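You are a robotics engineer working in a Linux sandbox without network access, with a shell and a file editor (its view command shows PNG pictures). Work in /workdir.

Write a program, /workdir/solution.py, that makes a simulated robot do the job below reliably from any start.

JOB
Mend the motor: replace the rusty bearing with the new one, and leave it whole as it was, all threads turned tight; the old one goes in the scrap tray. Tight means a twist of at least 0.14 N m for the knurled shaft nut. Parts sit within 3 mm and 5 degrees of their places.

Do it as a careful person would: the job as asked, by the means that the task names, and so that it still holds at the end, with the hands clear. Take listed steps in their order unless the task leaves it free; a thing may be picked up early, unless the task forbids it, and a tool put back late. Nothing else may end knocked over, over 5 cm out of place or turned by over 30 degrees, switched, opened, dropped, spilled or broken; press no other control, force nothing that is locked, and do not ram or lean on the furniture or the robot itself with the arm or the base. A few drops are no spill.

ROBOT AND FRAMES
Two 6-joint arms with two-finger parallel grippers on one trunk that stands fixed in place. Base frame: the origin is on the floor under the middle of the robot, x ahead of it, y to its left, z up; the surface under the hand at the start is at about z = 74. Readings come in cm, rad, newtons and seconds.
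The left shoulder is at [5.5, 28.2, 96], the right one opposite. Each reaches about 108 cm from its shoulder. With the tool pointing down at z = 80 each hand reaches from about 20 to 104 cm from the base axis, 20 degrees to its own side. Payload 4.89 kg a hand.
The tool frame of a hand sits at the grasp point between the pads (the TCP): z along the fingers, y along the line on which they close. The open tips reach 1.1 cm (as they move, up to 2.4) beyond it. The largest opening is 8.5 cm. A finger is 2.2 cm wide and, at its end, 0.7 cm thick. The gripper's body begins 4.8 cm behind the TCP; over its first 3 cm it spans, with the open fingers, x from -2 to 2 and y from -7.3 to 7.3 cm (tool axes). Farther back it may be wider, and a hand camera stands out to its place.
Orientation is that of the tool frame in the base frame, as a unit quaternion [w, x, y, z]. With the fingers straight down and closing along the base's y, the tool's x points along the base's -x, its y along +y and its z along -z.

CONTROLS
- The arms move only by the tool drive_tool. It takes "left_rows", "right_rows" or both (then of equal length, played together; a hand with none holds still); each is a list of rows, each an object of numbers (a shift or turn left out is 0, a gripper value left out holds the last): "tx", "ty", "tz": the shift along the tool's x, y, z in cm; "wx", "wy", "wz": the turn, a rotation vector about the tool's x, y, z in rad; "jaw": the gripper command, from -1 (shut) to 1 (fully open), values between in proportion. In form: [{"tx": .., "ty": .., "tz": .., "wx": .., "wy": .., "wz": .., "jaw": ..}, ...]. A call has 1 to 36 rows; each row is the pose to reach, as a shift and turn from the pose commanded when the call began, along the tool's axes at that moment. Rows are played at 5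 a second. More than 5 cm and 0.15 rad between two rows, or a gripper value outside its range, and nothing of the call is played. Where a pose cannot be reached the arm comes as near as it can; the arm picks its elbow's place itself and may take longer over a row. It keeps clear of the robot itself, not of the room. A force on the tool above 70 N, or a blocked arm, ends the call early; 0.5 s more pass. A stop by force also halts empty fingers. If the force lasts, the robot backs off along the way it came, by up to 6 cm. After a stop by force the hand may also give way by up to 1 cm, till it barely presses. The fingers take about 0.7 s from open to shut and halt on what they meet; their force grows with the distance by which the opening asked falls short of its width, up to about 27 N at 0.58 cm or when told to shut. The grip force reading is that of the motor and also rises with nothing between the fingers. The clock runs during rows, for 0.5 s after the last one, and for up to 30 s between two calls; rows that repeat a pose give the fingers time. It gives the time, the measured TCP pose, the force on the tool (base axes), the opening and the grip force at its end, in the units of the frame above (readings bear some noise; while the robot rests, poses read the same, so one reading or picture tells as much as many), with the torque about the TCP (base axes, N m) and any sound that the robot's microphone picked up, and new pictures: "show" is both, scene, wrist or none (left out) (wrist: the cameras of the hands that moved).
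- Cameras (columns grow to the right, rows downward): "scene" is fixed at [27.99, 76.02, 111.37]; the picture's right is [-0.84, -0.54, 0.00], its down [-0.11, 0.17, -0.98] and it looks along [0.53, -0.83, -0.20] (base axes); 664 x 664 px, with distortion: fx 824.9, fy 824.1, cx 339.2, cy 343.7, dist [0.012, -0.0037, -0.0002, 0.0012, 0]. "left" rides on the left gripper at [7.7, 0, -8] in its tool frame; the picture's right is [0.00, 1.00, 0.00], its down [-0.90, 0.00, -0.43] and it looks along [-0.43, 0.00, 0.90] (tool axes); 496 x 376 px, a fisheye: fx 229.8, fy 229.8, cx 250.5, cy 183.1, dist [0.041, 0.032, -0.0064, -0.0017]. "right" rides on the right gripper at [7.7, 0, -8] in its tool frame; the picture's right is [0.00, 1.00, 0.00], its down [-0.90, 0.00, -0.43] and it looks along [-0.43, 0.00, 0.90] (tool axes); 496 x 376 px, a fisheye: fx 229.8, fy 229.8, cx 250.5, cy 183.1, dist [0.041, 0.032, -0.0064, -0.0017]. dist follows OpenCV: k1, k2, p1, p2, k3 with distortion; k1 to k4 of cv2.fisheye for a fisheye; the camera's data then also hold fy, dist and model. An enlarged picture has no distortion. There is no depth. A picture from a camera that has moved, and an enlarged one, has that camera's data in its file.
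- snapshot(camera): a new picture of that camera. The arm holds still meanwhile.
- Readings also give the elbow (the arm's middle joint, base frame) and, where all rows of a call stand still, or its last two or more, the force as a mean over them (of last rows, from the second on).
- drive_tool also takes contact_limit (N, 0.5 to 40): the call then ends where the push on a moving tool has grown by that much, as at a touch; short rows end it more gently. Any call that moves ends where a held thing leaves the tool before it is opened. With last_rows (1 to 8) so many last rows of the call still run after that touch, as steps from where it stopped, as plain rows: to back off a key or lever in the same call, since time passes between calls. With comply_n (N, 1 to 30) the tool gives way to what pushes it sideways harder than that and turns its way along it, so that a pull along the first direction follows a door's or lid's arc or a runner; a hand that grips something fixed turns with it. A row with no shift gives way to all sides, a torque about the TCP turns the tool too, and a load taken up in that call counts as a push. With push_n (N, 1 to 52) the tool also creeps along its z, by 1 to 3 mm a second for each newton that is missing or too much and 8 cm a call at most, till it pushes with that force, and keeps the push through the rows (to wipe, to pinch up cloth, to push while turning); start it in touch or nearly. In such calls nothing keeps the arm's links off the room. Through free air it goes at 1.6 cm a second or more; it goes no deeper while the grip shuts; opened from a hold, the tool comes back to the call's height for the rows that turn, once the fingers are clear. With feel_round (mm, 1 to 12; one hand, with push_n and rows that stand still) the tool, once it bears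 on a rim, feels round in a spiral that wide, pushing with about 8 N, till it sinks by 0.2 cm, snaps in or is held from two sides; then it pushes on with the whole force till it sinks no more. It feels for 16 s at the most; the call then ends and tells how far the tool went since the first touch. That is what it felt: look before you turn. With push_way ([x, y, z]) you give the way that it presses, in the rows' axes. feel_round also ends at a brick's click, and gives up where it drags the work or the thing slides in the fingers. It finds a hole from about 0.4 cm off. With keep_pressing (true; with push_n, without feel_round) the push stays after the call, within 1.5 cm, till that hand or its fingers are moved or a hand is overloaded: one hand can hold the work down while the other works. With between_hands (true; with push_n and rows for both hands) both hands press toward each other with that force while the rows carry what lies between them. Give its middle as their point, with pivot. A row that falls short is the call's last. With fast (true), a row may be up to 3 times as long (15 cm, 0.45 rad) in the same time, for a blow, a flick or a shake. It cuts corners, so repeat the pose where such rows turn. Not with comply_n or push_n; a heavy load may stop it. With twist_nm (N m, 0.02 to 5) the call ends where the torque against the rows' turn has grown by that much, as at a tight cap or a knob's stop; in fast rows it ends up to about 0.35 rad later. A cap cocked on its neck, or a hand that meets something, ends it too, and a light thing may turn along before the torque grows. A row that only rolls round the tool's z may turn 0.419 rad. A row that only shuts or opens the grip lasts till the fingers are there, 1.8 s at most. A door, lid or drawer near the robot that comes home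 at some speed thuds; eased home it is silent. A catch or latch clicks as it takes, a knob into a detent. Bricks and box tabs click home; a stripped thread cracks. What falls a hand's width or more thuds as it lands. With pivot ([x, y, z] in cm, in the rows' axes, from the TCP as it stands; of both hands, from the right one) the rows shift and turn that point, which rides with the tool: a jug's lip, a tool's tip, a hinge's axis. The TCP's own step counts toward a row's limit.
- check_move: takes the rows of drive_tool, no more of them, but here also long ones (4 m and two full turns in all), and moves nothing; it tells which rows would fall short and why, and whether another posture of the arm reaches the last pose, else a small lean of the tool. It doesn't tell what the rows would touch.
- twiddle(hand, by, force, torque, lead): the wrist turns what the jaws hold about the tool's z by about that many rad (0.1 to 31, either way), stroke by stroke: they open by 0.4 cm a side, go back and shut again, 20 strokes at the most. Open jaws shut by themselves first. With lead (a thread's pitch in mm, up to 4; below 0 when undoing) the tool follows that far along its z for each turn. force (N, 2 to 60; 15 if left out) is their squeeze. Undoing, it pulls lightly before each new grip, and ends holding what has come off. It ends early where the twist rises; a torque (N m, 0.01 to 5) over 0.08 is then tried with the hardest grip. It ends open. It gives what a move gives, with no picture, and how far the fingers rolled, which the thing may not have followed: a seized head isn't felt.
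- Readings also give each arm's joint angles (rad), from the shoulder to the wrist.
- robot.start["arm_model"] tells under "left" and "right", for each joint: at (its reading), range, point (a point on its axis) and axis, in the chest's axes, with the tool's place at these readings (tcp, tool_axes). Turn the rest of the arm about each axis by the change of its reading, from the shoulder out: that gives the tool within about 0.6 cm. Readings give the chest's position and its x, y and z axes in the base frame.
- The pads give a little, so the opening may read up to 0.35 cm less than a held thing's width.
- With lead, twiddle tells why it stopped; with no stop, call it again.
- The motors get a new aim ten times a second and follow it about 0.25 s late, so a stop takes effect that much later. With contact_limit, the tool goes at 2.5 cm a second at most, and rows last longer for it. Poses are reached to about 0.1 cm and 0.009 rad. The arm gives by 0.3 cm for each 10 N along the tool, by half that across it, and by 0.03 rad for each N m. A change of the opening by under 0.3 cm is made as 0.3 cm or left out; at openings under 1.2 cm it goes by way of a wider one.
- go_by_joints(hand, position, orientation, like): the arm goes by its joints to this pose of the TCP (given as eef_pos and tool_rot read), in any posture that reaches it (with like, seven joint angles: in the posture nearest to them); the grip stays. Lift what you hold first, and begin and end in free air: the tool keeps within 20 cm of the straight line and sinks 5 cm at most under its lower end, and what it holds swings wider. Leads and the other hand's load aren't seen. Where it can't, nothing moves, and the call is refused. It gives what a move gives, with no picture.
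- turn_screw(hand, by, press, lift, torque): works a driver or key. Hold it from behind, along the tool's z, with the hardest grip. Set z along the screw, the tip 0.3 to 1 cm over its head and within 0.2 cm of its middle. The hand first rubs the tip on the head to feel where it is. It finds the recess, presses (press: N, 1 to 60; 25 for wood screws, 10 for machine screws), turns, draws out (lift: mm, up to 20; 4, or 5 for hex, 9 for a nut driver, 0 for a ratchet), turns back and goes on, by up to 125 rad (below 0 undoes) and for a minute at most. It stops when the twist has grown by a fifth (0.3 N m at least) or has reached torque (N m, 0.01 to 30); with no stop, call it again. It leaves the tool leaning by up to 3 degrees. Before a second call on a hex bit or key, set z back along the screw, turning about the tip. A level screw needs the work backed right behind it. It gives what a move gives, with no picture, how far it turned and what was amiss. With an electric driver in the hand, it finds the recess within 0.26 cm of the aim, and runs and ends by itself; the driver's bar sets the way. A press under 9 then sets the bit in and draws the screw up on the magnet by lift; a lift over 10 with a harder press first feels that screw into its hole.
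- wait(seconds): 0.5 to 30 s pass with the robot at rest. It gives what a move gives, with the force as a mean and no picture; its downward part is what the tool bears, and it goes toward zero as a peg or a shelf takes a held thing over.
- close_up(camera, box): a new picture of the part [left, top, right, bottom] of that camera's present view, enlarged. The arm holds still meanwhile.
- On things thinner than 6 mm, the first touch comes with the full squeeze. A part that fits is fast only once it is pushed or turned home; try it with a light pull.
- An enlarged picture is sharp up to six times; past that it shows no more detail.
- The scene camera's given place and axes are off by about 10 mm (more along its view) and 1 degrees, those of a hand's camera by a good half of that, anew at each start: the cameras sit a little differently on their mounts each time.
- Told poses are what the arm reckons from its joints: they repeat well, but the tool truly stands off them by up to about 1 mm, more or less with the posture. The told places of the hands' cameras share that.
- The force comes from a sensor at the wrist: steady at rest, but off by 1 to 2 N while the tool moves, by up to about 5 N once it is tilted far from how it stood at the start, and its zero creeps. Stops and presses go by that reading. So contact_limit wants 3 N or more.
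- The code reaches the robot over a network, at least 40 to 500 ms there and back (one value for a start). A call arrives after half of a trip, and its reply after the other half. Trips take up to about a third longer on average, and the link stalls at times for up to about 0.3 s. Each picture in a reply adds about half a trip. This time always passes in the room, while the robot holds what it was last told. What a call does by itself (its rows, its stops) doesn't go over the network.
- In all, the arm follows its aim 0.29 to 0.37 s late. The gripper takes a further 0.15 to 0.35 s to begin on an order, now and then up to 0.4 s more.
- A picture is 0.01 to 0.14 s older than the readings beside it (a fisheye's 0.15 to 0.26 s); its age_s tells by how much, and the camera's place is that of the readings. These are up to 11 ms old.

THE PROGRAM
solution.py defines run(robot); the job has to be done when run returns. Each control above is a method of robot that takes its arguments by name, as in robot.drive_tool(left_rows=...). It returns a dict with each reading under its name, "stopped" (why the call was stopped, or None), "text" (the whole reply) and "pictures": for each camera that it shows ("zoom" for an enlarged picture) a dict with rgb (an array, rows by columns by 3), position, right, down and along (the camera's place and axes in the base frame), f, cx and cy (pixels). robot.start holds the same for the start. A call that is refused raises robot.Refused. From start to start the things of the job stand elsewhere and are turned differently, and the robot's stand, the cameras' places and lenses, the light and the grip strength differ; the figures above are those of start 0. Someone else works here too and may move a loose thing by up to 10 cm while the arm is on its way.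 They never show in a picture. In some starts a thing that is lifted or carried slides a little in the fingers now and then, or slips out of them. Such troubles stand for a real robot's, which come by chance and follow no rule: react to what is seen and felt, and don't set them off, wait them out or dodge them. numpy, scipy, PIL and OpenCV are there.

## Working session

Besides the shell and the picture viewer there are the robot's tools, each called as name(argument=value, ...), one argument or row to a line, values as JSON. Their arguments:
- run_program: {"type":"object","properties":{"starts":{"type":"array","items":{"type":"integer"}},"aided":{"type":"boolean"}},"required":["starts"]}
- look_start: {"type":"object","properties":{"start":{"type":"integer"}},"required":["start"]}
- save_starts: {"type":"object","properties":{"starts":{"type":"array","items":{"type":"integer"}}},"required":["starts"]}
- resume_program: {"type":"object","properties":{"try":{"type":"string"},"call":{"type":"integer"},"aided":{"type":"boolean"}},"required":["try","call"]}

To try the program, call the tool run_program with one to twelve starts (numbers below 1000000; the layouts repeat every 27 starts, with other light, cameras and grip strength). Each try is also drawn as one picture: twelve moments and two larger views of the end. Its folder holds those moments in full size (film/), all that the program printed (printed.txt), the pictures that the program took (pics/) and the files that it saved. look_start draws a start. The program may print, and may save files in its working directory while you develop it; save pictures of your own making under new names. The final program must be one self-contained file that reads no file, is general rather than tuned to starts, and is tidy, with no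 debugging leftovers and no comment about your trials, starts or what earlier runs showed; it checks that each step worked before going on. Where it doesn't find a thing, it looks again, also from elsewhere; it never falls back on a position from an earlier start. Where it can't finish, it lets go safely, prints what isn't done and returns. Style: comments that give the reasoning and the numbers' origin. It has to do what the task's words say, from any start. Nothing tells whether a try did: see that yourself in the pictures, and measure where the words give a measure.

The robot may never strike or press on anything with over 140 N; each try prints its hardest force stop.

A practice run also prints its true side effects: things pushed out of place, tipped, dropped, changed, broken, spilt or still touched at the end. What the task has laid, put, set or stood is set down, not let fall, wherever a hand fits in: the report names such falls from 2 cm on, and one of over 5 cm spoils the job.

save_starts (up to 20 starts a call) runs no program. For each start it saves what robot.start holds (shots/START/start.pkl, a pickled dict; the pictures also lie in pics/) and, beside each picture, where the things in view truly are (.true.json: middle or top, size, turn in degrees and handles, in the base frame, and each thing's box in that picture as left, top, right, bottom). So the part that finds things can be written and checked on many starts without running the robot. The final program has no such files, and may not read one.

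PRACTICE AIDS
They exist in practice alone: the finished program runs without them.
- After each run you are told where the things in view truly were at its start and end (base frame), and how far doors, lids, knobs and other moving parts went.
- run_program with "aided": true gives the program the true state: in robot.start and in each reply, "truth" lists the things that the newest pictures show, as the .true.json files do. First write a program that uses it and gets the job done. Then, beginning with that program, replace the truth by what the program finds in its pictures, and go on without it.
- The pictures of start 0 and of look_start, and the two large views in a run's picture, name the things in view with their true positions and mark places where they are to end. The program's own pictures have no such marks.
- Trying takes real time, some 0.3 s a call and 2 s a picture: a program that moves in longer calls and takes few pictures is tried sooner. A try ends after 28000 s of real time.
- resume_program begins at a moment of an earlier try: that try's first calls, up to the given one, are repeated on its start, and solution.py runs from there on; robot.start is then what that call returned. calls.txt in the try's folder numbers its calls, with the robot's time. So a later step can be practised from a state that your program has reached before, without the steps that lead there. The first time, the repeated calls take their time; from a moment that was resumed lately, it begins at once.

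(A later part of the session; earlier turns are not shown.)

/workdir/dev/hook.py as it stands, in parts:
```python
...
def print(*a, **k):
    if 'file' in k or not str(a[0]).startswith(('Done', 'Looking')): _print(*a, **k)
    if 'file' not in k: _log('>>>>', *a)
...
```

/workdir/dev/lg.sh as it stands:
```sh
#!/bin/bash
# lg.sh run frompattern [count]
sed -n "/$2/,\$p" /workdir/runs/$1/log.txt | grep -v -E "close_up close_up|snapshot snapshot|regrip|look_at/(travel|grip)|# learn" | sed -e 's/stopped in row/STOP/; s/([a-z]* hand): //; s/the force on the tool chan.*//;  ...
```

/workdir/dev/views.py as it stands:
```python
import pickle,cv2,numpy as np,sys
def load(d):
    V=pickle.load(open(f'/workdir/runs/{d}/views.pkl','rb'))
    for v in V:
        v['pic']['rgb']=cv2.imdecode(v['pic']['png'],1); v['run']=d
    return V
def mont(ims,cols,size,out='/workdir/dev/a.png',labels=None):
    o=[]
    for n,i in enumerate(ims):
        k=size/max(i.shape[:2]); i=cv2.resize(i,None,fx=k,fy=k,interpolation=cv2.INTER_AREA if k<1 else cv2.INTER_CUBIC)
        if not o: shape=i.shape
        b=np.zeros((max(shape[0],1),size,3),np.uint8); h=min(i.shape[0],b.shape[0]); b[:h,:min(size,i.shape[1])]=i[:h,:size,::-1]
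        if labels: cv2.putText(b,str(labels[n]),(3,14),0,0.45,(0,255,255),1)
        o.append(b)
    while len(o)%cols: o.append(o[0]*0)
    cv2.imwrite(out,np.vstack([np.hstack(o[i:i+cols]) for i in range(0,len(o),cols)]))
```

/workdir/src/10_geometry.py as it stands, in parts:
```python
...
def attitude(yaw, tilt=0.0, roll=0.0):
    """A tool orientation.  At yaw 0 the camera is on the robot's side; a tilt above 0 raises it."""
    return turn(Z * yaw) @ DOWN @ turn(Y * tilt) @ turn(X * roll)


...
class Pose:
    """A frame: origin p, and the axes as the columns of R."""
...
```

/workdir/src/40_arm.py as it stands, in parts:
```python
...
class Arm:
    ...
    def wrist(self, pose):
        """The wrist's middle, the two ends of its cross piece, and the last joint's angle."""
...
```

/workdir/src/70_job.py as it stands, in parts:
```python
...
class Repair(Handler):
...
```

run_program(
  starts=[108,110,111,112,113,116,117,118],
  aided=true,
)

```text
start 108: the program ran to its end; ended at 912 s after 475 calls; force stops 0; side effects: none; picture: runs/017_start108/film.png
truly, at the start (base frame, cm): new bearing middle [73.2, 7.2, 74.5], turned -152.0 degrees; motor bell middle [75.5, 17.5, 80.0], turned -90.0 degrees; long propeller middle [75.5, 17.5, 82.4], turned -90.0 degrees; knurled shaft nut middle [75.5, 17.5, 83.7], turned -90.0 degrees; spinner cap middle [75.5, 17.5, 85.6], turned -90.0 degrees; mend scrap top [75.5, -12.5, 74.4], turned -90.0 degrees; round cell middle [59.5, -36.5, 78.1], turned 90.0 degrees; round cell middle [64.5, -36.5, 78.1], turned 90.0 degrees; scrap tray middle [75.5, -12.5, 75.4], turned -90.0 degrees; round cell middle [59.5, -41.5, 78.1], turned 90.0 degrees
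truly, at the end (base frame, cm): motor bell middle [75.6, 17.5, 80.0], turned -90.0 degrees; long propeller middle [75.5, 17.5, 82.4], turned -90.0 degrees; knurled shaft nut middle [75.5, 17.5, 83.7], turned -114.0 degrees; rusty bearing middle [75.9, -12.6, 74.9], turned -98.0 degrees; mend scrap top [75.5, -12.5, 74.4], turned -90.0 degrees; round cell middle [59.5, -41.5, 78.1], turned 90.0 degrees; round cell middle [59.5, -46.5, 78.1], turned 90.0 degrees; round cell middle [59.5, -36.5, 78.1], turned 90.0 degrees; round cell middle [59.5, -51.5, 78.1], turned 90.0 degrees; round cell middle [64.5, -41.5, 78.1], turned 90.0 degrees; round cell middle [64.5, -46.5, 78.1], turned 90.0 degrees; round cell middle [64.5, -36.5, 78.1], turned 90.0 degrees; round cell middle [64.5, -51.5, 78.1], turned 90.0 degrees; cell holder middle [62.0, -44.0, 75.1], turned -90.0 degrees; link frame middle [75.5, -44.0, 74.8], turned -90.0 degrees
Trying again: the shaft nut slipped out of the fingers.
Trying again: the propeller slipped out of the fingers.
Trying again: the fingers did not close on the propeller.
Trying again: the propeller slipped out of the fingers.
Trying again: the fingers did not close on the propeller.
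Trying again: the motor bell slipped out of the fingers.
Trying again: the rusty bearing slipped out of the fingers.
Trying again: the new bearing slipped out of the fingers.
Giving up: the spinner cap is nowhere to be seen within reach. Not done: put on the spinner cap; set the propeller as it was
calls 475 clock 912.1 real 1132

start 110: the program ran to its end; ended at 849 s after 406 calls; force stops 0; side effects: none; picture: runs/017_start110/film.png
truly, at the start (base frame, cm): new bearing middle [69.8, -4.8, 74.5], turned 16.0 degrees; motor bell middle [80.5, 17.5, 80.0], turned -90.0 degrees; long propeller middle [80.5, 17.5, 82.4], turned -90.0 degrees; knurled shaft nut middle [80.5, 17.5, 83.7], turned -90.0 degrees; spinner cap middle [80.5, 17.5, 85.6], turned -90.0 degrees; mend scrap top [82.8, -1.5, 74.4], turned -19.0 degrees; round cell middle [64.5, -36.5, 78.1], turned 90.0 degrees; round cell middle [69.5, -36.5, 78.1], turned 90.0 degrees
truly, at the end (base frame, cm): motor bell middle [80.5, 17.5, 80.0], turned -90.0 degrees; long propeller middle [80.5, 17.6, 82.4], turned -90.0 degrees; knurled shaft nut middle [80.5, 17.5, 83.7], turned 112.0 degrees; spinner cap middle [80.5, 17.5, 85.6], turned -25.0 degrees; rusty bearing middle [82.5, -1.9, 74.9], turned -91.0 degrees; mend scrap top [82.8, -1.5, 74.4], turned -19.0 degrees; round cell middle [64.5, -41.5, 78.1], turned 90.0 degrees; round cell middle [64.5, -46.5, 78.1], turned 90.0 degrees; round cell middle [64.5, -36.5, 78.1], turned 90.0 degrees; round cell middle [64.5, -51.5, 78.1], turned 90.0 degrees; round cell middle [69.5, -41.5, 78.1], turned 90.0 degrees; round cell middle [69.5, -46.5, 78.1], turned 90.0 degrees; round cell middle [69.5, -36.5,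 78.1], turned 90.0 degrees; cell holder middle [67.0, -44.0, 75.1], turned -90.0 degrees; round cell middle [69.5, -51.5, 78.1], turned 90.0 degrees; link frame middle [80.5, -44.0, 74.8], turned -90.0 degrees
Trying again: the propeller slipped out of the fingers.
Trying again: the rusty bearing slipped out of the fingers.
Trying again: the shaft nut slipped out of the fingers.
Trying again: the spinner cap slipped out of the fingers.
calls 406 clock 848.8 real 921

start 111: the program ran to its end; ended at 282 s after 140 calls; force stops 0; side effects: none; picture: runs/017_start111/film.png
truly, at the start (base frame, cm): new bearing middle [77.0, 9.3, 74.5], turned 160.0 degrees; motor bell middle [85.5, 22.5, 80.0], turned -90.0 degrees; long propeller middle [85.5, 22.5, 82.4], turned -90.0 degrees; knurled shaft nut middle [85.5, 22.5, 83.7], turned -90.0 degrees; spinner cap middle [85.5, 22.5, 85.6], turned -90.0 degrees; mend scrap top [85.5, -7.5, 74.4], turned -90.0 degrees; round cell middle [69.5, -31.5, 78.1], turned 90.0 degrees; round cell middle [74.5, -31.5, 78.1], turned 90.0 degrees
truly, at the end (base frame, cm): new bearing middle [77.0, 9.3, 74.5], turned 160.0 degrees; motor bell middle [85.5, 22.5, 80.0], turned -90.0 degrees; long propeller middle [85.5, 22.5, 82.4], turned -82.0 degrees; knurled shaft nut middle [91.0, 39.4, 74.7], turned 63.0 degrees; spinner cap middle [81.6, 31.6, 75.1], turned -77.0 degrees; mend scrap top [85.5, -7.5, 74.4], turned -90.0 degrees; round cell middle [69.5, -41.5, 78.1], turned 90.0 degrees; round cell middle [69.5, -46.5, 78.1], turned 90.0 degrees; round cell middle [69.5, -36.5, 78.1], turned 90.0 degrees; round cell middle [69.5, -31.5, 78.1], turned 90.0 degrees; round cell middle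 [74.5, -41.5, 78.1], turned 90.0 degrees; round cell middle [74.5, -46.5, 78.1], turned 90.0 degrees; round cell middle [74.5, -36.5, 78.1], turned 90.0 degrees; cell holder middle [72.0, -39.0, 75.1], turned -90.0 degrees; round cell middle [74.5, -31.5, 78.1], turned 90.0 degrees
Trying again: the spinner cap slipped out of the fingers.
Trying again: the shaft nut slipped out of the fingers.
Giving up: row 1 steps farther than a row can; nothing moved. Not done: take off the shaft nut; take off the propeller; take off the motor bell; put the rusty bearing in the tray; put on the new bearing; put on the motor bell; put on the propeller; put on the shaft nut; put on the spinner cap; set the propeller as it was
calls 139 clock 281.6 real 334

start 112: the program ran to its end; ended at 983 s after 448 calls; force stops 0; side effects: mend cap on the floor; picture: runs/017_start112/film.png
truly, at the start (base frame, cm): new bearing middle [81.5, 19.4, 74.5], turned -77.0 degrees; motor bell middle [85.5, 7.5, 80.0], turned -90.0 degrees; long propeller middle [85.5, 7.5, 82.4], turned -90.0 degrees; knurled shaft nut middle [85.5, 7.5, 83.7], turned -90.0 degrees; spinner cap middle [85.5, 7.5, 85.6], turned -90.0 degrees; mend scrap top [74.7, -13.4, 74.4], turned 159.0 degrees; scrap tray middle [74.7, -13.4, 75.4], turned 159.0 degrees; round cell middle [69.5, -46.5, 78.1], turned 90.0 degrees; round cell middle [74.5, -46.5, 78.1], turned 90.0 degrees
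truly, at the end (base frame, cm): motor bell middle [85.5, 7.5, 80.0], turned -90.0 degrees; long propeller middle [85.5, 7.5, 82.4], turned -90.0 degrees; knurled shaft nut middle [85.5, 7.5, 83.7], turned -114.0 degrees; rusty bearing middle [75.0, -14.1, 74.9], turned 74.0 degrees; mend scrap top [74.7, -13.4, 74.4], turned 159.0 degrees; round cell middle [69.5, -46.5, 78.1], turned 90.0 degrees; round cell middle [69.5, -51.5, 78.1], turned 90.0 degrees; round cell middle [69.5, -56.5, 78.1], turned 90.0 degrees; round cell middle [74.5, -46.5, 78.1], turned 90.0 degrees; round cell middle [74.5, -51.5, 78.1], turned 90.0 degrees; round cell middle [69.5, -61.5, 78.1], turned 90.0 degrees; cell holder middle [72.0, -54.0, 75.1], turned -90.0 degrees; round cell middle [74.5, -56.5, 78.1], turned 90.0 degrees; round cell middle [74.5, -61.5, 78.1], turned 90.0 degrees; red tape gun middle [64.9, 67.2, 76.9], turned 5.0 degrees
Trying again: the rusty bearing slipped out of the fingers.
Trying again: the new bearing slipped out of the fingers.
Trying again: the motor bell slipped out of the fingers.
Trying again: the spinner cap slipped out of the fingers.
Giving up: the spinner cap is nowhere to be seen within reach. Not done: put on the spinner cap; set the propeller as it was
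calls 448 clock 982.5 real 1189

start 113: the program ran to its end; ended at 310 s after 152 calls; force stops 0; side effects: none; picture: runs/017_start113/film.png
truly, at the start (base frame, cm): new bearing middle [90.0, 9.2, 74.5], turned -20.0 degrees; motor bell middle [85.5, 22.5, 80.0], turned -90.0 degrees; long propeller middle [85.5, 22.5, 82.4], turned -90.0 degrees; knurled shaft nut middle [85.5, 22.5, 83.7], turned -90.0 degrees; spinner cap middle [85.5, 22.5, 85.6], turned -90.0 degrees; mend scrap top [85.5, -7.5, 74.4], turned -90.0 degrees; round cell middle [69.5, -31.5, 78.1], turned 90.0 degrees; round cell middle [74.5, -31.5, 78.1], turned 90.0 degrees; round cell middle [69.5, -36.5, 78.1], turned 90.0 degrees; round cell middle [74.5, -36.5, 78.1], turned 90.0 degrees; round cell middle [69.5, -41.5, 78.1], turned 90.0 degrees; scrap tray middle [85.5, -7.5, 75.4], turned -90.0 degrees
truly, at the end (base frame, cm): new bearing middle [90.0, 9.2, 74.5], turned -20.0 degrees; motor bell middle [85.5, 22.5, 80.0], turned -90.0 degrees; long propeller middle [85.5, 22.5, 82.4], turned -76.0 degrees; knurled shaft nut middle [80.8, 11.5, 74.7], turned 42.0 degrees; spinner cap middle [81.0, 33.0, 75.1], turned -90.0 degrees; mend scrap top [85.5, -7.5, 74.4], turned -90.0 degrees; round cell middle [69.5, -41.5, 78.1], turned 90.0 degrees; round cell middle [69.5, -46.5, 78.1], turned 90.0 degrees; round cell middle [69.5, -36.5, 78.1], turned 90.0 degrees; round cell middle [69.5, -31.5, 78.1], turned 90.0 degrees; round cell middle [74.5, -41.5, 78.1], turned 90.0 degrees; round cell middle [74.5, -46.5, 78.1], turned 90.0 degrees; round cell middle [74.5, -36.5, 78.1], turned 90.0 degrees; cell holder middle [72.0, -39.0, 75.1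], turned -90.0 degrees; round cell middle [74.5, -31.5, 78.1], turned 90.0 degrees
Trying again: the shaft nut slipped out of the fingers.
Giving up: row 1 steps farther than a row can; nothing moved. Not done: take off the shaft nut; take off the propeller; take off the motor bell; put the rusty bearing in the tray; put on the new bearing; put on the motor bell; put on the propeller; put on the shaft nut; put on the spinner cap; set the propeller as it was
calls 151 clock 310.2 real 391

start 116: the program ran to its end; ended at 560 s after 231 calls; force stops 0; side effects: none; picture: runs/017_start116/film.png
truly, at the start (base frame, cm): new bearing middle [82.9, 2.9, 74.5], turned 73.0 degrees; motor bell middle [80.5, 12.5, 80.0], turned -90.0 degrees; long propeller middle [80.5, 12.5, 82.4], turned -90.0 degrees; knurled shaft nut middle [80.5, 12.5, 83.7], turned -90.0 degrees; spinner cap middle [80.5, 12.5, 85.6], turned -90.0 degrees; mend scrap top [80.5, -17.5, 74.4], turned -90.0 degrees; round cell middle [64.5, -41.5, 78.1], turned 90.0 degrees; round cell middle [69.5, -41.5, 78.1], turned 90.0 degrees; round cell middle [64.5, -46.5, 78.1], turned 90.0 degrees; round cell middle [69.5, -46.5, 78.1], turned 90.0 degrees; round cell middle [64.5, -51.5, 78.1], turned 90.0 degrees; round cell middle [69.5, -51.5, 78.1], turned 90.0 degrees; cell holder middle [67.0, -49.0, 75.1], turned -90.0 degrees; scrap tray middle [80.5, -17.5, 75.4], turned -90.0 degrees; round cell middle [64.5, -56.5, 78.1], turned 90.0 degrees
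truly, at the end (base frame, cm): new bearing middle [82.9, 2.9, 74.5], turned 73.0 degrees; motor bell middle [86.6, 23.0, 75.8], turned -90.0 degrees; long propeller middle [72.0, 18.2, 74.6], turned -85.0 degrees; knurled shaft nut middle [75.8, 2.1, 74.7], turned 137.0 degrees; spinner cap middle [76.0, 24.5, 75.1], turned -9.0 degrees; rusty bearing middle [80.7, 29.3, 74.5], turned -150.0 degrees; mend scrap top [80.5, -17.5, 74.4], turned -90.0 degrees; round cell middle [64.5, -41.5, 78.1], turned 90.0 degrees; round cell middle [64.5, -46.5, 78.1], turned 90.0 degrees; round cell middle [64.5, -51.5, 78.1], turned 90.0 degrees; round cell middle [69.5, -41.5, 78.1], turned 90.0 degrees; round cell middle [69.5, -46.5, 78.1], turned 90.0 degrees; round cell middle [64.5, -56.5, 78.1], turned 90.0 degrees; round cell middle [69.5, -51.5, 78.1], turned 90.0 degrees; cell holder middle [67.0, -49.0, 75.1], turned -90.0 degrees; round cell middle [69.5, -56.5, 78.1], turned 90.0 degrees
Trying again: the spinner cap slipped out of the fingers.
Trying again: the shaft nut slipped out of the fingers.
Trying again: the propeller slipped out of the fingers.
Trying again: the rusty bearing slipped out of the fingers.
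Giving up: row 1 steps farther than a row can; nothing moved. Not done: put the rusty bearing in the tray; put on the new bearing; put on the motor bell; put on the propeller; put on the shaft nut; put on the spinner cap; set the propeller as it was
calls 230 clock 559.5 real 628

start 117: the program ran to its end; ended at 389 s after 185 calls; force stops 0; side effects: none; picture: runs/017_start117/film.png
truly, at the start (base frame, cm): new bearing middle [77.5, 6.6, 74.5], turned 63.0 degrees; motor bell middle [90.5, 17.5, 80.0], turned -90.0 degrees; long propeller middle [90.5, 17.5, 82.4], turned -90.0 degrees; knurled shaft nut middle [90.5, 17.5, 83.7], turned -90.0 degrees; spinner cap middle [90.5, 17.5, 85.6], turned -90.0 degrees; mend scrap top [90.5, -12.5, 74.4], turned -90.0 degrees; round cell middle [74.5, -36.5, 78.1], turned 90.0 degrees; round cell middle [79.5, -36.5, 78.1], turned 90.0 degrees; round cell middle [74.5, -41.5, 78.1], turned 90.0 degrees
truly, at the end (base frame, cm): new bearing middle [77.5, 6.6, 74.5], turned 63.0 degrees; motor bell middle [93.3, 30.1, 75.8], turned -159.0 degrees; long propeller middle [80.0, 20.5, 74.6], turned -90.0 degrees; knurled shaft nut middle [86.0, 28.0, 74.7], turned -112.0 degrees; spinner cap middle [86.4, 0.8, 75.1], turned -104.0 degrees; rusty bearing middle [90.5, 17.5, 80.7], turned -90.0 degrees; mend scrap top [90.5, -12.5, 74.4], turned -90.0 degrees; round cell middle [74.5, -41.5, 78.1], turned 90.0 degrees; round cell middle [74.5, -46.5, 78.1], turned 90.0 degrees; round cell middle [74.5, -36.5, 78.1], turned 90.0 degrees; round cell middle [74.5, -51.5, 78.1], turned 90.0 degrees; round cell middle [79.5, -41.5, 78.1], turned 90.0 degrees; round cell middle [79.5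, -46.5, 78.1], turned 90.0 degrees; round cell middle [79.5, -36.5, 78.1], turned 90.0 degrees; cell holder middle [77.0, -44.0, 75.1], turned -90.0 degrees; round cell middle [79.5, -51.5, 78.1], turned 90.0 degrees
Trying again: the spinner cap slipped out of the fingers.
Trying again: the motor bell slipped out of the fingers.
Giving up: row 1 steps farther than a row can; nothing moved. Not done: take off the motor bell; put the rusty bearing in the tray; put on the new bearing; put on the motor bell; put on the propeller; put on the shaft nut; put on the spinner cap; set the propeller as it was
calls 184 clock 388.6 real 433

start 118: the program ran to its end; ended at 482 s after 252 calls; force stops 0; side effects: none; picture: runs/017_start118/film.png
truly, at the start (base frame, cm): new bearing middle [76.5, 3.2, 74.5], turned -2.0 degrees; motor bell middle [80.5, 12.5, 80.0], turned -90.0 degrees; long propeller middle [80.5, 12.5, 82.4], turned -90.0 degrees; knurled shaft nut middle [80.5, 12.5, 83.7], turned -90.0 degrees; spinner cap middle [80.5, 12.5, 85.6], turned -90.0 degrees; mend scrap top [80.5, -17.5, 74.4], turned -90.0 degrees; round cell middle [64.5, -41.5, 78.1], turned 90.0 degrees; round cell middle [69.5, -41.5, 78.1], turned 90.0 degrees; round cell middle [64.5, -46.5, 78.1], turned 90.0 degrees; round cell middle [69.5, -46.5, 78.1], turned 90.0 degrees; round cell middle [64.5, -51.5, 78.1], turned 90.0 degrees; scrap tray middle [80.5, -17.5, 75.4], turned -90.0 degrees; round cell middle [69.5, -51.5, 78.1], turned 90.0 degrees; cell holder middle [67.0, -49.0, 75.1], turned -90.0 degrees
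truly, at the end (base frame, cm): new bearing middle [73.6, -0.8, 75.3], turned 76.0 degrees; motor bell middle [77.6, 30.5, 75.8], turned -90.0 degrees; long propeller middle [71.5, 6.5, 74.6], turned -90.0 degrees; knurled shaft nut middle [75.9, 22.9, 74.7], turned -112.0 degrees; spinner cap middle [84.0, 3.9, 75.1], turned -90.0 degrees; rusty bearing middle [80.9, -16.5, 74.9], turned -90.0 degrees; mend scrap top [80.5, -17.5, 74.4], turned -90.0 degrees; round cell middle [64.5, -41.5, 78.1], turned 90.0 degrees; round cell middle [64.5, -46.5, 78.1], turned 90.0 degrees; round cell middle [64.5, -51.5, 78.1], turned 90.0 degrees; round cell middle [69.5, -41.5, 78.1], turned 90.0 degrees; round cell middle [69.5, -46.5, 78.1], turned 90.0 degrees; round cell middle [64.5, -56.5, 78.1], turned 90.0 degrees; round cell middle [69.5, -51.5, 78.1], turned 90.0 degrees; cell holder middle [67.0, -49.0, 75.1], turned -90.0 degrees; round cell middle [69.5, -56.5, 78.1], turned 90.0 degrees
Trying again: the spinner cap slipped out of the fingers.
Trying again: the new bearing slipped out of the fingers.
Giving up: the new bearing is nowhere to be seen within reach. Not done: put on the new bearing; put on the motor bell; put on the propeller; put on the shaft nut; put on the spinner cap; set the propeller as it was
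calls 252 clock 481.7 real 554
```

```bash
cd /workdir && for r in 111 113 116 117; do echo == $r; grep -v "fit " runs/017_start$r/log.txt | grep -B7 -A3 "Giving up" | cut -c1-210; done
```

```text
== 111
128 [248] l take/pick/grip  n1  p[94.6  42.27 82.18] a[-1. -0.  0.] f[-1. -0. -0.] t0.0 w3.8 g0.0 
129 [252] l take/pick/travel  n13  p[94.3  40.11 81.09] a[ 0.08 -0.15 -0.  ] f[-0.  1.  0.] t0.01 w3.8 g0.0 
130 [255] l take_off/take/pick  n3 {'contact_limit': 5} p[94.93 40.18 76.69] a[ 0.08 -0.15 -0.  ] f[-0.  1.  0.] t0.02 w3.8 g0.1 
131 [257] l pick/close_on/grip  n1  p[94.93 40.2  76.7 ] a[ 0.08 -0.15  0.  ] f[-0.  0.  3.] t0.01 w2.76 g34.8 
132 [260] l take_off/take/pick  n3 {'contact_limit': 15} p[94.32 40.06 81.08] a[ 0.08 -0.15 -0.01] f[-1.  0. -1.] t-0.01 w2.76 g34.9 
   # plan_rest 0.1s [85.56 36.84 76.09] [1.5 1.1 0. ]
133 [264] l park/set_down/travel  n24  p[90.68 38.78 83.03] a[0.63 0.34 0.  ] f[-0. -1. -1.] t-0.05 w2.76 g34.9 REACH 
>>>> Giving up: row 1 steps farther than a row can; nothing moved. Not done: take off the shaft nut; take off the propeller; take off the motor bell; put the rusty bearing in the tray; put on the new bearing; p
134 [265] l clear_hands/recover wait n0 {'seconds': 1} p[90.67 38.78 83.04] a[0.63 0.34 0.  ] f[-0. -1. -1.] t-0.05 w2.76 g34.8 
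   # plan_rest 0.1s [85.56 36.84 76.09] [1.5 1.1 0. ]
135 [267] l park/set_down/travel  n17  p[90.13 38.63 82.99] a[0.69 0.39 0.01] f[-0. -1. -1.] t-0.04 w2.76 g35.2 REACH 
== 113
145 [294] l park/set_down/travel  n16  p[80.35 10.41 80.07] a[-2.   1.1  0. ] f[-3.  2.  1.] t-0.41 w2.75 g25.6 
146 l set_down/check_load/close_up close_up 
   # check_load 0.5s True held [-0.38  0.03  1.85] mid [81.11 12.02 79.52] lean 26 yaw 65.6 ERR [ 0.01  0.02 -0.18] ttilt 27 tyaw 39.0
147 [297] l park/set_down/lower  n3 {'contact_limit': 5} p[80.33 10.42 76.62] a[-2.   1.1  0. ] f[-2.  2.  1.] t-0.4 w2.75 g25.6 
148 [299] l park/set_down/lower  n15 {'contact_limit': 3} p[80.34 10.43 76.07] a[-2.   1.1  0. ] f[-2.  2.  2.] t-0.4 w2.75 g25.6 stopped in row 9 (left hand): the force on the tool changed by as much
149 [301] l set_down/release/grip  n1  p[80.34 10.43 76.07] a[-2.   1.1  0. ] f[-3.  2.  1.] t-0.41 w4.01 g0.1 
150 [305] l inspect/look_at/travel  n24  p[80.43 11.05 84.45] a[-1.38  0.75 -0.  ] f[-2.  2.  1.] t-0.18 w4.01 g0.0 REACH 
>>>> Giving up: row 1 steps farther than a row can; nothing moved. Not done: take off the shaft nut; take off the propeller; take off the motor bell; put the rusty bearing in the tray; put on the new bearing; p
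151 [310] l clear_hands/withdraw/travel  n22  p[ 49.97  41.78 104.08] a[ 0.  0. -0.] f[ 0. -0. -0.] t0.01 w4.01 g0.0 
== 116
217 [520] l take/pick/grip  n1  p[70.23 -3.48 81.68] a[-0.83  0.    0.  ] f[ 0. -0. -0.] t-0.02 w4.24 g0.0 
218 [522] l take/pick/travel  n4  p[71.32 -4.64 81.09] a[-0.84 -0.15 -0.01] f[-0.  0. -0.] t-0.01 w4.24 g0.2 
219 [525] l scrap/take/pick  n3 {'contact_limit': 5} p[71.74 -5.27 76.61] a[-0.84 -0.15  0.  ] f[ 0.  0. -0.] t-0.03 w4.24 g0.1 
220 [527] l pick/close_on/grip  n1  p[71.75 -5.26 76.58] a[-0.84 -0.15  0.  ] f[ 0. -0.  0.] t-0.02 w2.56 g34.4 
221 [530] l scrap/take/pick  n3 {'contact_limit': 15} p[71.33 -4.7  81.11] a[-0.83 -0.16  0.  ] f[ 0. -0. -1.] t-0.02 w2.56 g34.9 
   # plan_rest 0.2s [ 81.08 -15.93  76.71] [1.5 0.9 0. ]
222 [535] l scrap/set_down/travel  n24  p[75.42 -9.47 82.83] a[0.17 0.3  0.  ] f[ 2.  1. -0.] t0.0 w2.56 g34.2 REACH 
>>>> Giving up: row 1 steps farther than a row can; nothing moved. Not done: put the rusty bearing in the tray; put on the new bearing; put on the motor bell; put on the propeller; put on the shaft nut; put on 
223 [538] l clear_hands/recover wait n0 {'seconds': 1} p[75.42 -9.48 82.85] a[0.17 0.29 0.  ] f[ 2.  0. -0.] t-0.02 w2.56 g34.1 
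   # plan_rest 0.1s [81.14 30.07 76.03] [ 1.   1.1 -0. ]
224 [544] l park/set_down/travel  n24  p[80.22 23.78 81.06] a[ 0.88  0.97 -0.  ] f[2. 2. 0.] t0.03 w2.56 g34.5 
== 117
178 [371] l park/set_down/travel  n15  p[93.23 30.33 82.61] a[ 2.   1.1 -0. ] f[-1.  1. -2.] t0.18 w5.49 g31.2 
179 l set_down/check_load/close_up close_up 
   # check_load 0.4s True held [-1.89 -0.02  1.37] mid [93.63 29.49 82.01] lean 18 yaw -70.3 ERR [ 0.03 -0.01  0.01] ttilt 18 tyaw -160.0
180 [375] l park/set_down/lower  n3 {'contact_limit': 5} p[93.2  30.34 77.72] a[ 2.   1.1 -0. ] f[-1.  1. -2.] t0.15 w5.49 g31.4 
181 [377] l park/set_down/lower  n15 {'contact_limit': 3} p[93.21 30.32 77.15] a[1.99 1.1  0.  ] f[-1.  1. -1.] t0.16 w5.49 g30.8 stopped in row 9 (left hand): the force on the tool changed by as much
182 [379] l set_down/release/grip  n1  p[93.21 30.32 77.16] a[1.99 1.1  0.  ] f[-1.  1. -1.] t0.16 w6.69 g0.0 
183 [383] l inspect/look_at/travel  n24  p[93.06 30.04 82.34] a[1.25 0.69 0.02] f[-1. -0. -0.] t0.07 w6.69 g0.1 REACH 
>>>> Giving up: row 1 steps farther than a row can; nothing moved. Not done: take off the motor bell; put the rusty bearing in the tray; put on the new bearing; put on the motor bell; put on the propeller; put 
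184 [389] l clear_hands/withdraw/travel  n23  p[ 49.99  41.88 104.05] a[ 0.  0. -0.] f[ 0. -0. -0.] t-0.01 w6.69 g0.2 
```

```bash
cd /workdir && for r in 111:133 113:150 116:222 117:183; do d=runs/017_start${r%:*}; n=${r#*:}; ls $d | tr '\n' ' '; echo; grep -E "^ *$n[ .:]" $d/calls.txt | cut -c1-100; done; sed -n 130,134p runs/017_start111/calls.txt | cut -c1-600
```

```text
calls.txt film film.png log.txt pics printed.txt solution.py views.pkl 
133 263.6 s drive_tool
calls.txt film film.png log.txt pics printed.txt solution.py views.pkl 
150 304.6 s drive_tool
calls.txt film film.png log.txt pics printed.txt solution.py views.pkl 
222 535.1 s drive_tool
calls.txt film film.png log.txt pics printed.txt solution.py views.pkl 
183 382.7 s drive_tool
130 254.9 s drive_tool
131 257.0 s drive_tool
132 259.8 s drive_tool
133 263.6 s drive_tool
134 265.4 s wait
```

```bash
cd /workdir && cat > dev/t_reach.py <<'E'
import sys; sys.path.insert(0,'dev')
from common import *
class R: pass
def make(start=0):
    r=R(); r.start=pickle.load(open(f'shots/{start}/start.pkl','rb')); return Repair(r)
for st,p,a in ((111,[90.68,38.78,83.03],[0.63,0.34,0]),(111,[90.13,38.63,82.99],[0.69,0.39,0]),(113,[80.43,11.05,84.45],[-1.38,0.75,0]),(116,[75.42,-9.47,82.83],[0.17,0.3,0]),(117,[93.06,30.04,82.34],[1.25,0.69,0])):
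    h=make(st%27); arm=h.left; P=Pose(p,attitude(*a)); m,i,f,roll=arm.wrist(P)
    print(st,arm.base,'len',round(arm.length,1),'dist',round(np.linalg.norm(f-arm.base),1),'roll',round(roll,2),'stem',round(arm.stem,1),round(arm.link,1),round(arm.aside,1))
E
python dev/t_reach.py; grep -h "left_joint\|shoulder" runs/017_start113/printed.txt | head -3
```

```text
111 [ 5.99 42.   96.  ] len 81.7 dist 81.7 roll -0.44 stem 24.2 10.0 -13.4
111 [ 5.99 42.   96.  ] len 81.7 dist 81.8 roll -0.48 stem 24.2 10.0 -13.4
113 [ 6. 42. 96.] len 81.7 dist 81.6 roll 0.83 stem 24.2 10.0 -13.4
116 [ 6.01 42.   96.  ] len 81.7 dist 81.8 roll -0.58 stem 24.2 10.0 -13.4
117 [ 6.   41.99 96.02] len 81.7 dist 82.1 roll -0.96 stem 24.2 10.0 -13.4
```

```bash
cd /workdir && dev/lg.sh 017_start108 "INJECTED DROP propeller" 62 165
```

```text
>>>> INJECTED DROP propeller
130 [235] l park/set_down/travel n1 p[66.17 19. 85.39] a[-1.73 0.01 0.01] f[ 0. -1. 0.] t-0.02 w1.47 g0.1 
>>>> Trying again: the propeller slipped out of the fingers.
131 [237] l recover wait n0 {'seconds': 1} p[66.17 19. 85.39] a[-1.73 0.01 0.01] t-0.02 w1.47 g0.1 
132 [238] l recover/grip n1 p[66.17 19. 85.39] a[-1.73 0.01 0.01] f[ 0. -1. 1.] t-0.01 w4.0 g0.0 
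>>>> Looking for the propeller.
133 [243] l search/overview/travel n17 p[63.14 18.96 93. ] a[-0. -0.01 0.01] f[ 0. -1. 0.] t-0.03 w4.0 g0.2 
134 [244] l search/overview/grip n1 p[63.14 18.96 93. ] a[-0. -0. 0.01] f[ 0. -1. 0.] t-0.02 w8.51 g0.0 
 fit propeller n53 q0.24 [75.6 17.58 84.28] lean 0
 # suspects 0.1s [[68.5, 18.0, 75.2], [71.0, 30.0, 75.2], [82.0, -2.0, 75.2], [73.0, 12.5, 75.2], [77.0, 13.0, 75.2], [98.0, 20.5, 75.2], [97.5, 26.5, 75.2]]
 fit propeller n53 q0.73 [68.66 18.36 74.97] lean 5
 fit propeller n53 q0.72 [68.68 18.34 74.97] lean 5
 fit propeller n53 q0.77 [68.68 18.32 74.95] lean 5
 # inspect 2.9s propeller mid [68.68 18.33 74.95] lean 5 yaw 83.8 ERR [ 0.08 0.03 -0.05] ttilt 5 tyaw -96.0
 # plan_grasp 0.2s [68.19 13.78 77.29] [1.46 0. 0. ] ((2.601924625613617), (3.8019246256136165))
142 [257] l take/pick/grip n1 p[68.7 18.28 87.59] a[ 1. -0. 0.] f[-0. -1. 0.] t-0.01 w3.76 g0.1 
143 [259] l take/pick/travel n6 p[68.14 13.79 82.3 ] a[1.47 0. 0. ] f[ 0. -1. 0.] t0.0 w3.76 g0.1 
144 [260] l take/pick/travel n2 {'cl': 6} p[68.24 13.84 81.84] a[1.47 0. 0. ] t0.0 w3.76 g0.1 
145 [262] l take_off/take/pick n3 {'cl': 5} p[68.17 13.79 77.23] a[ 1.46 -0.01 -0. ] f[ 1. -1. 0.] t-0.02 w3.76 g0.1 
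146 [264] l pick/close_on/grip n1 p[68.17 13.79 77.25] a[ 1.46 -0.01 -0. ] f[ 0. -1. 0.] t-0.02 w1.47 g0.0 
147 [265] l close_on/release/grip n1 p[68.17 13.79 77.25] a[ 1.46 -0.01 -0. ] f[ 0. -1. -0.] t-0.01 w2.68 g0.0 
>>>> Trying again: the fingers did not close on the propeller.
 fit propeller n53 q0.72 [68.46 18.46 74.95] lean 4
 # inspect 1.5s propeller mid [68.61 18.41 74.61] lean 0 yaw 86.7 ERR [ 0.31 0.01 -0.39] ttilt 5 tyaw -94.0
 # plan_grasp 0.1s [68.98 24.9 76.6 ] [-1.63 0. 0. ] ((2.3199999999999994), (3.5199999999999996))
151 [273] l take/pick/grip n1 p[68.68 18.3 84.52] a[-0.11 -0.01 0. ] f[ 0. -1. -0.] t-0.04 w3.56 g0.1 
152 [277] l take/pick/travel n15 p[68.96 24.9 81.11] a[-1.62 0. 0.01] f[ 0. -1. 0.] t-0.01 w3.56 g0.1 
153 [280] l take_off/take/pick n3 {'cl': 5} p[68.94 24.92 76.57] a[-1.63 -0.01 0. ] f[ 0. -1. 1.] t0.02 w3.56 g0.1 
154 [283] l pick/close_on/grip n1 p[68.96 24.95 76.59] a[-1.63 -0.01 -0.01] f[ 1. -1. 0.] t-0.02 w2.2 g0.7 
 # plan_rest 0.1s [65.47 30.11 76.65] [-1.63 0. 0. ]
155 [284] l park/set_down/travel n7 p[68.97 24.96 80.96] a[-1.63 -0. -0.01] f[ 0. -1. -0.] t-0.03 w1.28 g0.3 STOP 3 the held thing left the tool; the comman
>>>> Trying again: the propeller slipped out of the fingers.
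156 [286] l recover wait n0 {'seconds': 1} p[68.92 24.99 80.95] a[-1.63 -0. -0.01] f[ 0. -1. -0.] t-0.03 w1.28 g0.0 
157 [287] l recover/grip n1 p[68.92 24.99 80.96] a[-1.63 -0. -0.01] f[ 0. -1. -0.] t-0.02 w4.0 g0.0 
>>>> Looking for the propeller.
158 [291] l search/overview/travel n16 p[65.93 24.94 93.01] a[-0. 0. 0.01] f[ 0. -1. 0.] t-0.03 w4.0 g0.0 
159 [293] l search/overview/grip n1 p[65.94 24.94 93. ] a[-0. 0. 0.01] f[ 0. -1. 0.] t-0.03 w8.51 g0.0 
 fit propeller n53 q0.33 [75.6 17.58 83.14] lean 1
 # suspects 0.1s [[68.5, 18.5, 75.2], [68.5, -14.5, 75.2], [86.0, -13.0, 75.2], [68.0, -18.0, 75.2], [90.0, 39.0, 75.2], [100.0, 16.5, 75.2]]
 fit propeller n53 q0.70 [68.32 18.48 74.99] lean 8
 fit propeller n53 q0.71 [68.35 18.43 74.96] lean 10
 fit propeller n53 q0.78 [68.49 18.37 74.8 ] lean 11
 # inspect 2.9s propeller mid [68.51 18.41 74.69] lean 12 yaw 81.6 ERR [ 0.11 0.11 -0.11] ttilt 11 tyaw -99.0
 # plan_grasp 0.3s [67.77 13.37 76.78] [ 1.42 -0.3 -0. ] ((2.4029571334090254), (3.602957133409025))
167 [306] l take/pick/grip n1 p[68.35 18.5 87.53] a[ 1. -0. 0.] f[ 0. -1. 0.] t0.0 w3.61 g0.1 
168 [309] l take/pick/travel n9 p[67.53 12.06 81.09] a[ 1.42 -0.29 -0. ] f[ 0. -2. 0.] t0.0 w3.61 g0.1 
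169 [312] l take_off/take/pick n3 {'cl': 5} p[67.82 13.36 76.77] a[ 1.42 -0.3 0. ] f[ 0. -2. 0.] t0.01 w3.61 g0.1 
170 [313] l pick/close_on/grip n1 p[67.82 13.36 76.78] a[ 1.42 -0.3 0. ] f[ 0. -3. 0.] t0.0 w1.28 g0.1 
171 [314] l close_on/release/grip n1 p[67.82 13.36 76.78] a[ 1.42 -0.3 0. ] f[ 0. -3. 0.] t0.0 w2.49 g0.2 
>>>> Trying again: the fingers did not close on the propeller.
 fit propeller n53 q0.70 [68.54 18.48 74.98] lean 12
 fit propeller n53 q0.77 [68.65 18.41 74.83] lean 15
 # inspect 3.3s propeller mid [68.65 18.44 74.79] lean 15 yaw 82.2 ERR [ 0.15 0.04 -0.11] ttilt 14 tyaw -98.0
 # plan_grasp 0.1s [69.53 24.86 76.47] [1.44 0. 0. ] ((2.3961364485440355), (3.5961364485440352))
177 [328] l take/pick/grip n1 p[68.56 18.46 86.65] a[ 1. -0. 0.] f[ 0. -1. -0.] t-0.02 w3.61 g0.0 
178 [330] l take/pick/travel n8 p[69.49 24.89 80.98] a[ 1.44 -0. -0. ] f[ 0. -1. 0.] t0.01 w3.61 g0.1 
179 [333] l take_off/take/pick n3 {'cl': 5} p[69.57 24.82 76.45] a[ 1.43 -0. -0. ] f[ 0. -1. 0.] t0.01 w3.61 g0.1 
180 [334] l pick/close_on/grip n1 p[69.57 24.81 76.45] a[ 1.43 -0.01 0. ] f[ 0. -1. 1.] t0.0 w2.64 g37.5 
 # plan_rest 0.1s [77.55 40.51 76.62] [1.5 0. 0. ]
181 [339] l park/set_down/travel n18 p[77.49 40.54 82. ] a[1.5 0. 0. ] f[-0. -1. -0.] t-0.02 w2.64 g38.2 
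 fit propeller n19 q0.79 [76.96 34.15 80.27] lean 15
 # check_load 0.7s True held [ 6.45 -0.08 2.32] mid [76.96 34.15 80.27] lean 15 yaw 84.6 ERR [ 0.06 0.15 -0.23] ttilt 16 tyaw -95.0
```

```bash
cd /workdir && grep -n "spinner cap" runs/017_start108/log.txt | grep -E "#|>>>>" | cut -c1-170; dev/lg.sh 017_start108 "Done: put on the shaft nut" 70 190 | grep -v -E "overview/(travel|grip)"; echo; dev/lg.sh 017_start118 "INJECTED DROP new" 50 190 | grep -v -E "overview/(travel|grip)"
```

```text
67:   # inspect 0.4s spinner cap mid [75.61 17.61 85.63] lean 0 yaw 0.0 ERR [0.11 0.11 0.03] ttilt 0 tyaw -90.0
85:   # inspect 0.4s spinner cap mid [71.06 28.06 75.16] lean 0 yaw 0.0 ERR [0.06 0.06 0.06] ttilt 0 tyaw -90.0
86:>>>> Done: take off the spinner cap
577:   # inspect 1.4s spinner cap None true [64.9, 70.3, 75.0] tilt 104
578:>>>> Looking for the spinner cap.
647:   # inspect 2.5s spinner cap None true [64.9, 70.3, 75.0] tilt 104
701:   # inspect 3.5s spinner cap None true [64.9, 70.3, 75.0] tilt 104
710:   # inspect 3.1s spinner cap None true [64.9, 70.3, 75.0] tilt 104
805:   # inspect 3.5s spinner cap None true [64.9, 70.3, 75.0] tilt 104
837:>>>> Giving up: the spinner cap is nowhere to be seen within reach. Not done: put on the spinner cap; set the propeller as it was
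>>>> Done: put on the shaft nut
 fit spinner cap n2 q0.02 [71.93 28.96 75.02] lean 0
 fit spinner cap n118 q0.04 [72.57 28.56 75.74] lean 63
 # inspect 1.4s spinner cap None true [64.9, 70.3, 75.0] tilt 104
>>>> Looking for the spinner cap.
 fit spinner cap n1 q0.00 
 # suspects 0.0s [[78.0, -12.5, 75.1], [74.0, -14.0, 75.1], [76.0, -10.0, 75.1], [78.0, 21.5, 75.1], [93.5, 20.5, 75.1], [91.5, 21.0, 75.1]]
 fit spinner cap n2 q0.17 [ 77.35 -14.71 75.13] lean 0
 fit spinner cap n118 q0.45 [ 79.63 -11.44 75.38] lean 129
 fit spinner cap n2 q0.14 [ 76.25 -15.22 75.19] lean 0
 fit spinner cap n118 q0.43 [ 74.63 -14.45 75.55] lean 150
 fit spinner cap n2 q0.33 [74.73 -9.92 75.15] lean 172
 fit spinner cap n118 q0.40 [75.2 -8.58 75.4 ] lean 165
 fit spinner cap n118 q0.34 [73.39 -5.75 78.1 ] lean 167
 fit spinner cap n2 q0.04 [78.52 20.38 75.12] lean 177
 fit spinner cap n118 q0.13 [76.89 23.51 75.4 ] lean 102
 fit spinner cap n2 q0.00 
 fit spinner cap n118 q0.00 
 fit spinner cap n118 q0.00 
 fit spinner cap n118 q0.00 
 fit spinner cap n118 q0.48 [84.19 23. 81.89] lean 130
 fit spinner cap n2 q0.00 
 fit spinner cap n118 q0.00 
 fit spinner cap n118 q0.00 
 fit spinner cap n118 q0.00 
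 fit spinner cap n1 q0.05 [75.62 17.59 87.1 ] lean 0
 # suspects 0.0s [[74.0, 18.0, 75.1], [73.0, 15.0, 75.1], [79.5, 16.5, 75.1], [90.0, 18.5, 75.1], [70.0, -8.5, 75.1]]
 fit spinner cap n2 q0.08 [74.56 18.05 75.02] lean 178
 fit spinner cap n118 q0.10 [72.27 19.89 75.59] lean 88
 fit spinner cap n118 q0.16 [72.23 21.57 77.75] lean 90
 fit spinner cap n118 q0.14 [73.47 21.48 82.22] lean 30
 fit spinner cap n2 q0.00 
 fit spinner cap n118 q0.13 [72.38 15.42 75.77] lean 82
 fit spinner cap n118 q0.21 [72.2 18.06 77.68] lean 88
 fit spinner cap n118 q0.12 [73.88 20.67 80.53] lean 69
 fit spinner cap n2 q0.00 
 fit spinner cap n118 q0.00 
 fit spinner cap n118 q0.31 [78.19 16.06 77.61] lean 89
 fit spinner cap n118 q0.00 
 fit spinner cap n118 q0.13 [76.51 19.58 82.6 ] lean 91
 fit spinner cap n2 q0.00 
 fit spinner cap n118 q0.00 
 fit spinner cap n118 q0.00 
 fit spinner cap n118 q0.00 
 fit spinner cap n118 q0.51 [84.01 24.19 83.01] lean 51
 fit spinner cap n2 q0.00 
 fit spinner cap n118 q0.60 [70.25 -5.49 75.45] lean 150
 fit spinner cap n118 q0.47 [70.35 -3.35 76.81] lean 154
 fit spinner cap n2 q0.25 [70.32 -6.7 75.57] lean 31
 fit spinner cap n118 q0.41 [70.36 -5.66 75.74] lean 29
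 fit spinner cap n118 q0.41 [70.32 -4.71 77.88] lean 147
 # inspect 2.5s spinner cap None true [64.9, 70.3, 75.0] tilt 104
 fit spinner cap n1 q0.03 [75.6 17.59 85.57] lean 0
 # suspects 0.0s [[72.5, 16.5, 75.1], [75.5, 21.0, 75.1], [75.0, 13.5, 75.1], [79.5, 13.5, 75.1], [80.0, 20.0, 75.1], [89.5, 23.0, 75.1]]
 fit spinner cap n2 q0.27 [72.31 15.7 75.04] lean 1
 fit spinner cap n118 q0.51 [72.36 15.6 75.37] lean 89
 fit spinner cap n118 q0.58 [72.33 16.14 77.65] lean 89
 fit spinner cap n118 q0.45 [72.29 16.73 80.17] lean 89
 fit spinner cap n118 q0.48 [72.21 16.24 82.09] lean 106
 fit spinner cap n2 q0.00 
 fit spinner cap n118 q0.00 
 fit spinner cap n118 q0.00 
 fit spinner cap n118 q0.50 [73.82 18.49 80.53] lean 76
 fit spinner cap n118 q0.21 [73.31 20.32 83.07] lean 93
 fit spinner cap n2 q0.09 [72.94 14.63 75.56] lean 179

>>>> INJECTED DROP new bearing
213 [410] l put_on/mount/travel n1 p[80.48 12.44 89.93] a[-0.01 -0. 0.01] f[-1. 0. -0.] t0.02 w1.68 g0.1 
>>>> Trying again: the new bearing slipped out of the fingers.
214 [411] l recover wait n0 {'seconds': 1} p[80.49 12.44 89.93] a[-0.01 -0. 0.01] f[-1. 0. -0.] t0.02 w1.68 g0.1 
215 [412] l recover/grip n1 p[80.48 12.44 89.93] a[-0.01 -0. 0.01] f[-1. 0. -0.] t0.03 w4.2 g0.0 
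 fit new bearing n1 q0.08 [80.5 12.47 80.67] lean 0
 # inspect 0.5s new bearing None true [73.6, -0.8, 75.3] tilt 90
>>>> Looking for the new bearing.
 fit new bearing n1 q0.08 [80.5 12.46 80.7 ] lean 0
 # suspects 0.0s [[76.0, 29.0, 75.2]]
 fit new bearing n1 q0.13 [75.92 28.62 75.4 ] lean 3
 fit new bearing n71 q0.21 [76.1 29.15 75.43] lean 29
 fit new bearing n71 q0.19 [75.66 28.23 78.01] lean 34
 fit new bearing n1 q0.09 [80.52 12.46 80.91] lean 0
 # suspects 0.0s [[77.5, 28.0, 75.2]]
 fit new bearing n1 q0.00 
 fit new bearing n71 q0.00 
 fit new bearing n71 q0.26 [78. 27.67 77.71] lean 52
 fit new bearing n1 q0.08 [80.49 12.48 80.82] lean 0
 # suspects 0.0s [[77.5, 27.0, 75.2], [97.0, 8.0, 75.2], [76.0, 31.0, 75.2]]
 fit new bearing n1 q0.15 [78.42 27.88 75.28] lean 3
 fit new bearing n71 q0.21 [79.55 27.63 75.62] lean 41
 fit new bearing n1 q0.00 
 fit new bearing n71 q0.00 
 fit new bearing n71 q0.00 
 fit new bearing n71 q0.00 
 fit new bearing n71 q0.49 [93.87 4.89 83.14] lean 60
 fit new bearing n1 q0.00 
 fit new bearing n71 q0.00 
 fit new bearing n71 q0.25 [77.57 29.73 78.84] lean 96
 # suspects 0.0s [[76.0, 28.0, 75.2]]
 fit new bearing n1 q0.11 [76.23 27.11 75.06] lean 4
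 fit new bearing n71 q0.22 [75.31 29.63 75.91] lean 82
 # suspects 0.0s [[76.0, 31.5, 75.2]]
 fit new bearing n1 q0.00 
 fit new bearing n71 q0.18 [75.64 31.85 75.66] lean 94
 fit new bearing n71 q0.17 [75.78 30.72 78.05] lean 72
 fit new bearing n1 q0.07 [80.51 12.46 80.48] lean 0
 # suspects 0.0s [[79.0, 31.0, 75.2], [75.0, 29.0, 75.2]]
 fit new bearing n1 q0.00 
 fit new bearing n71 q0.00 
```

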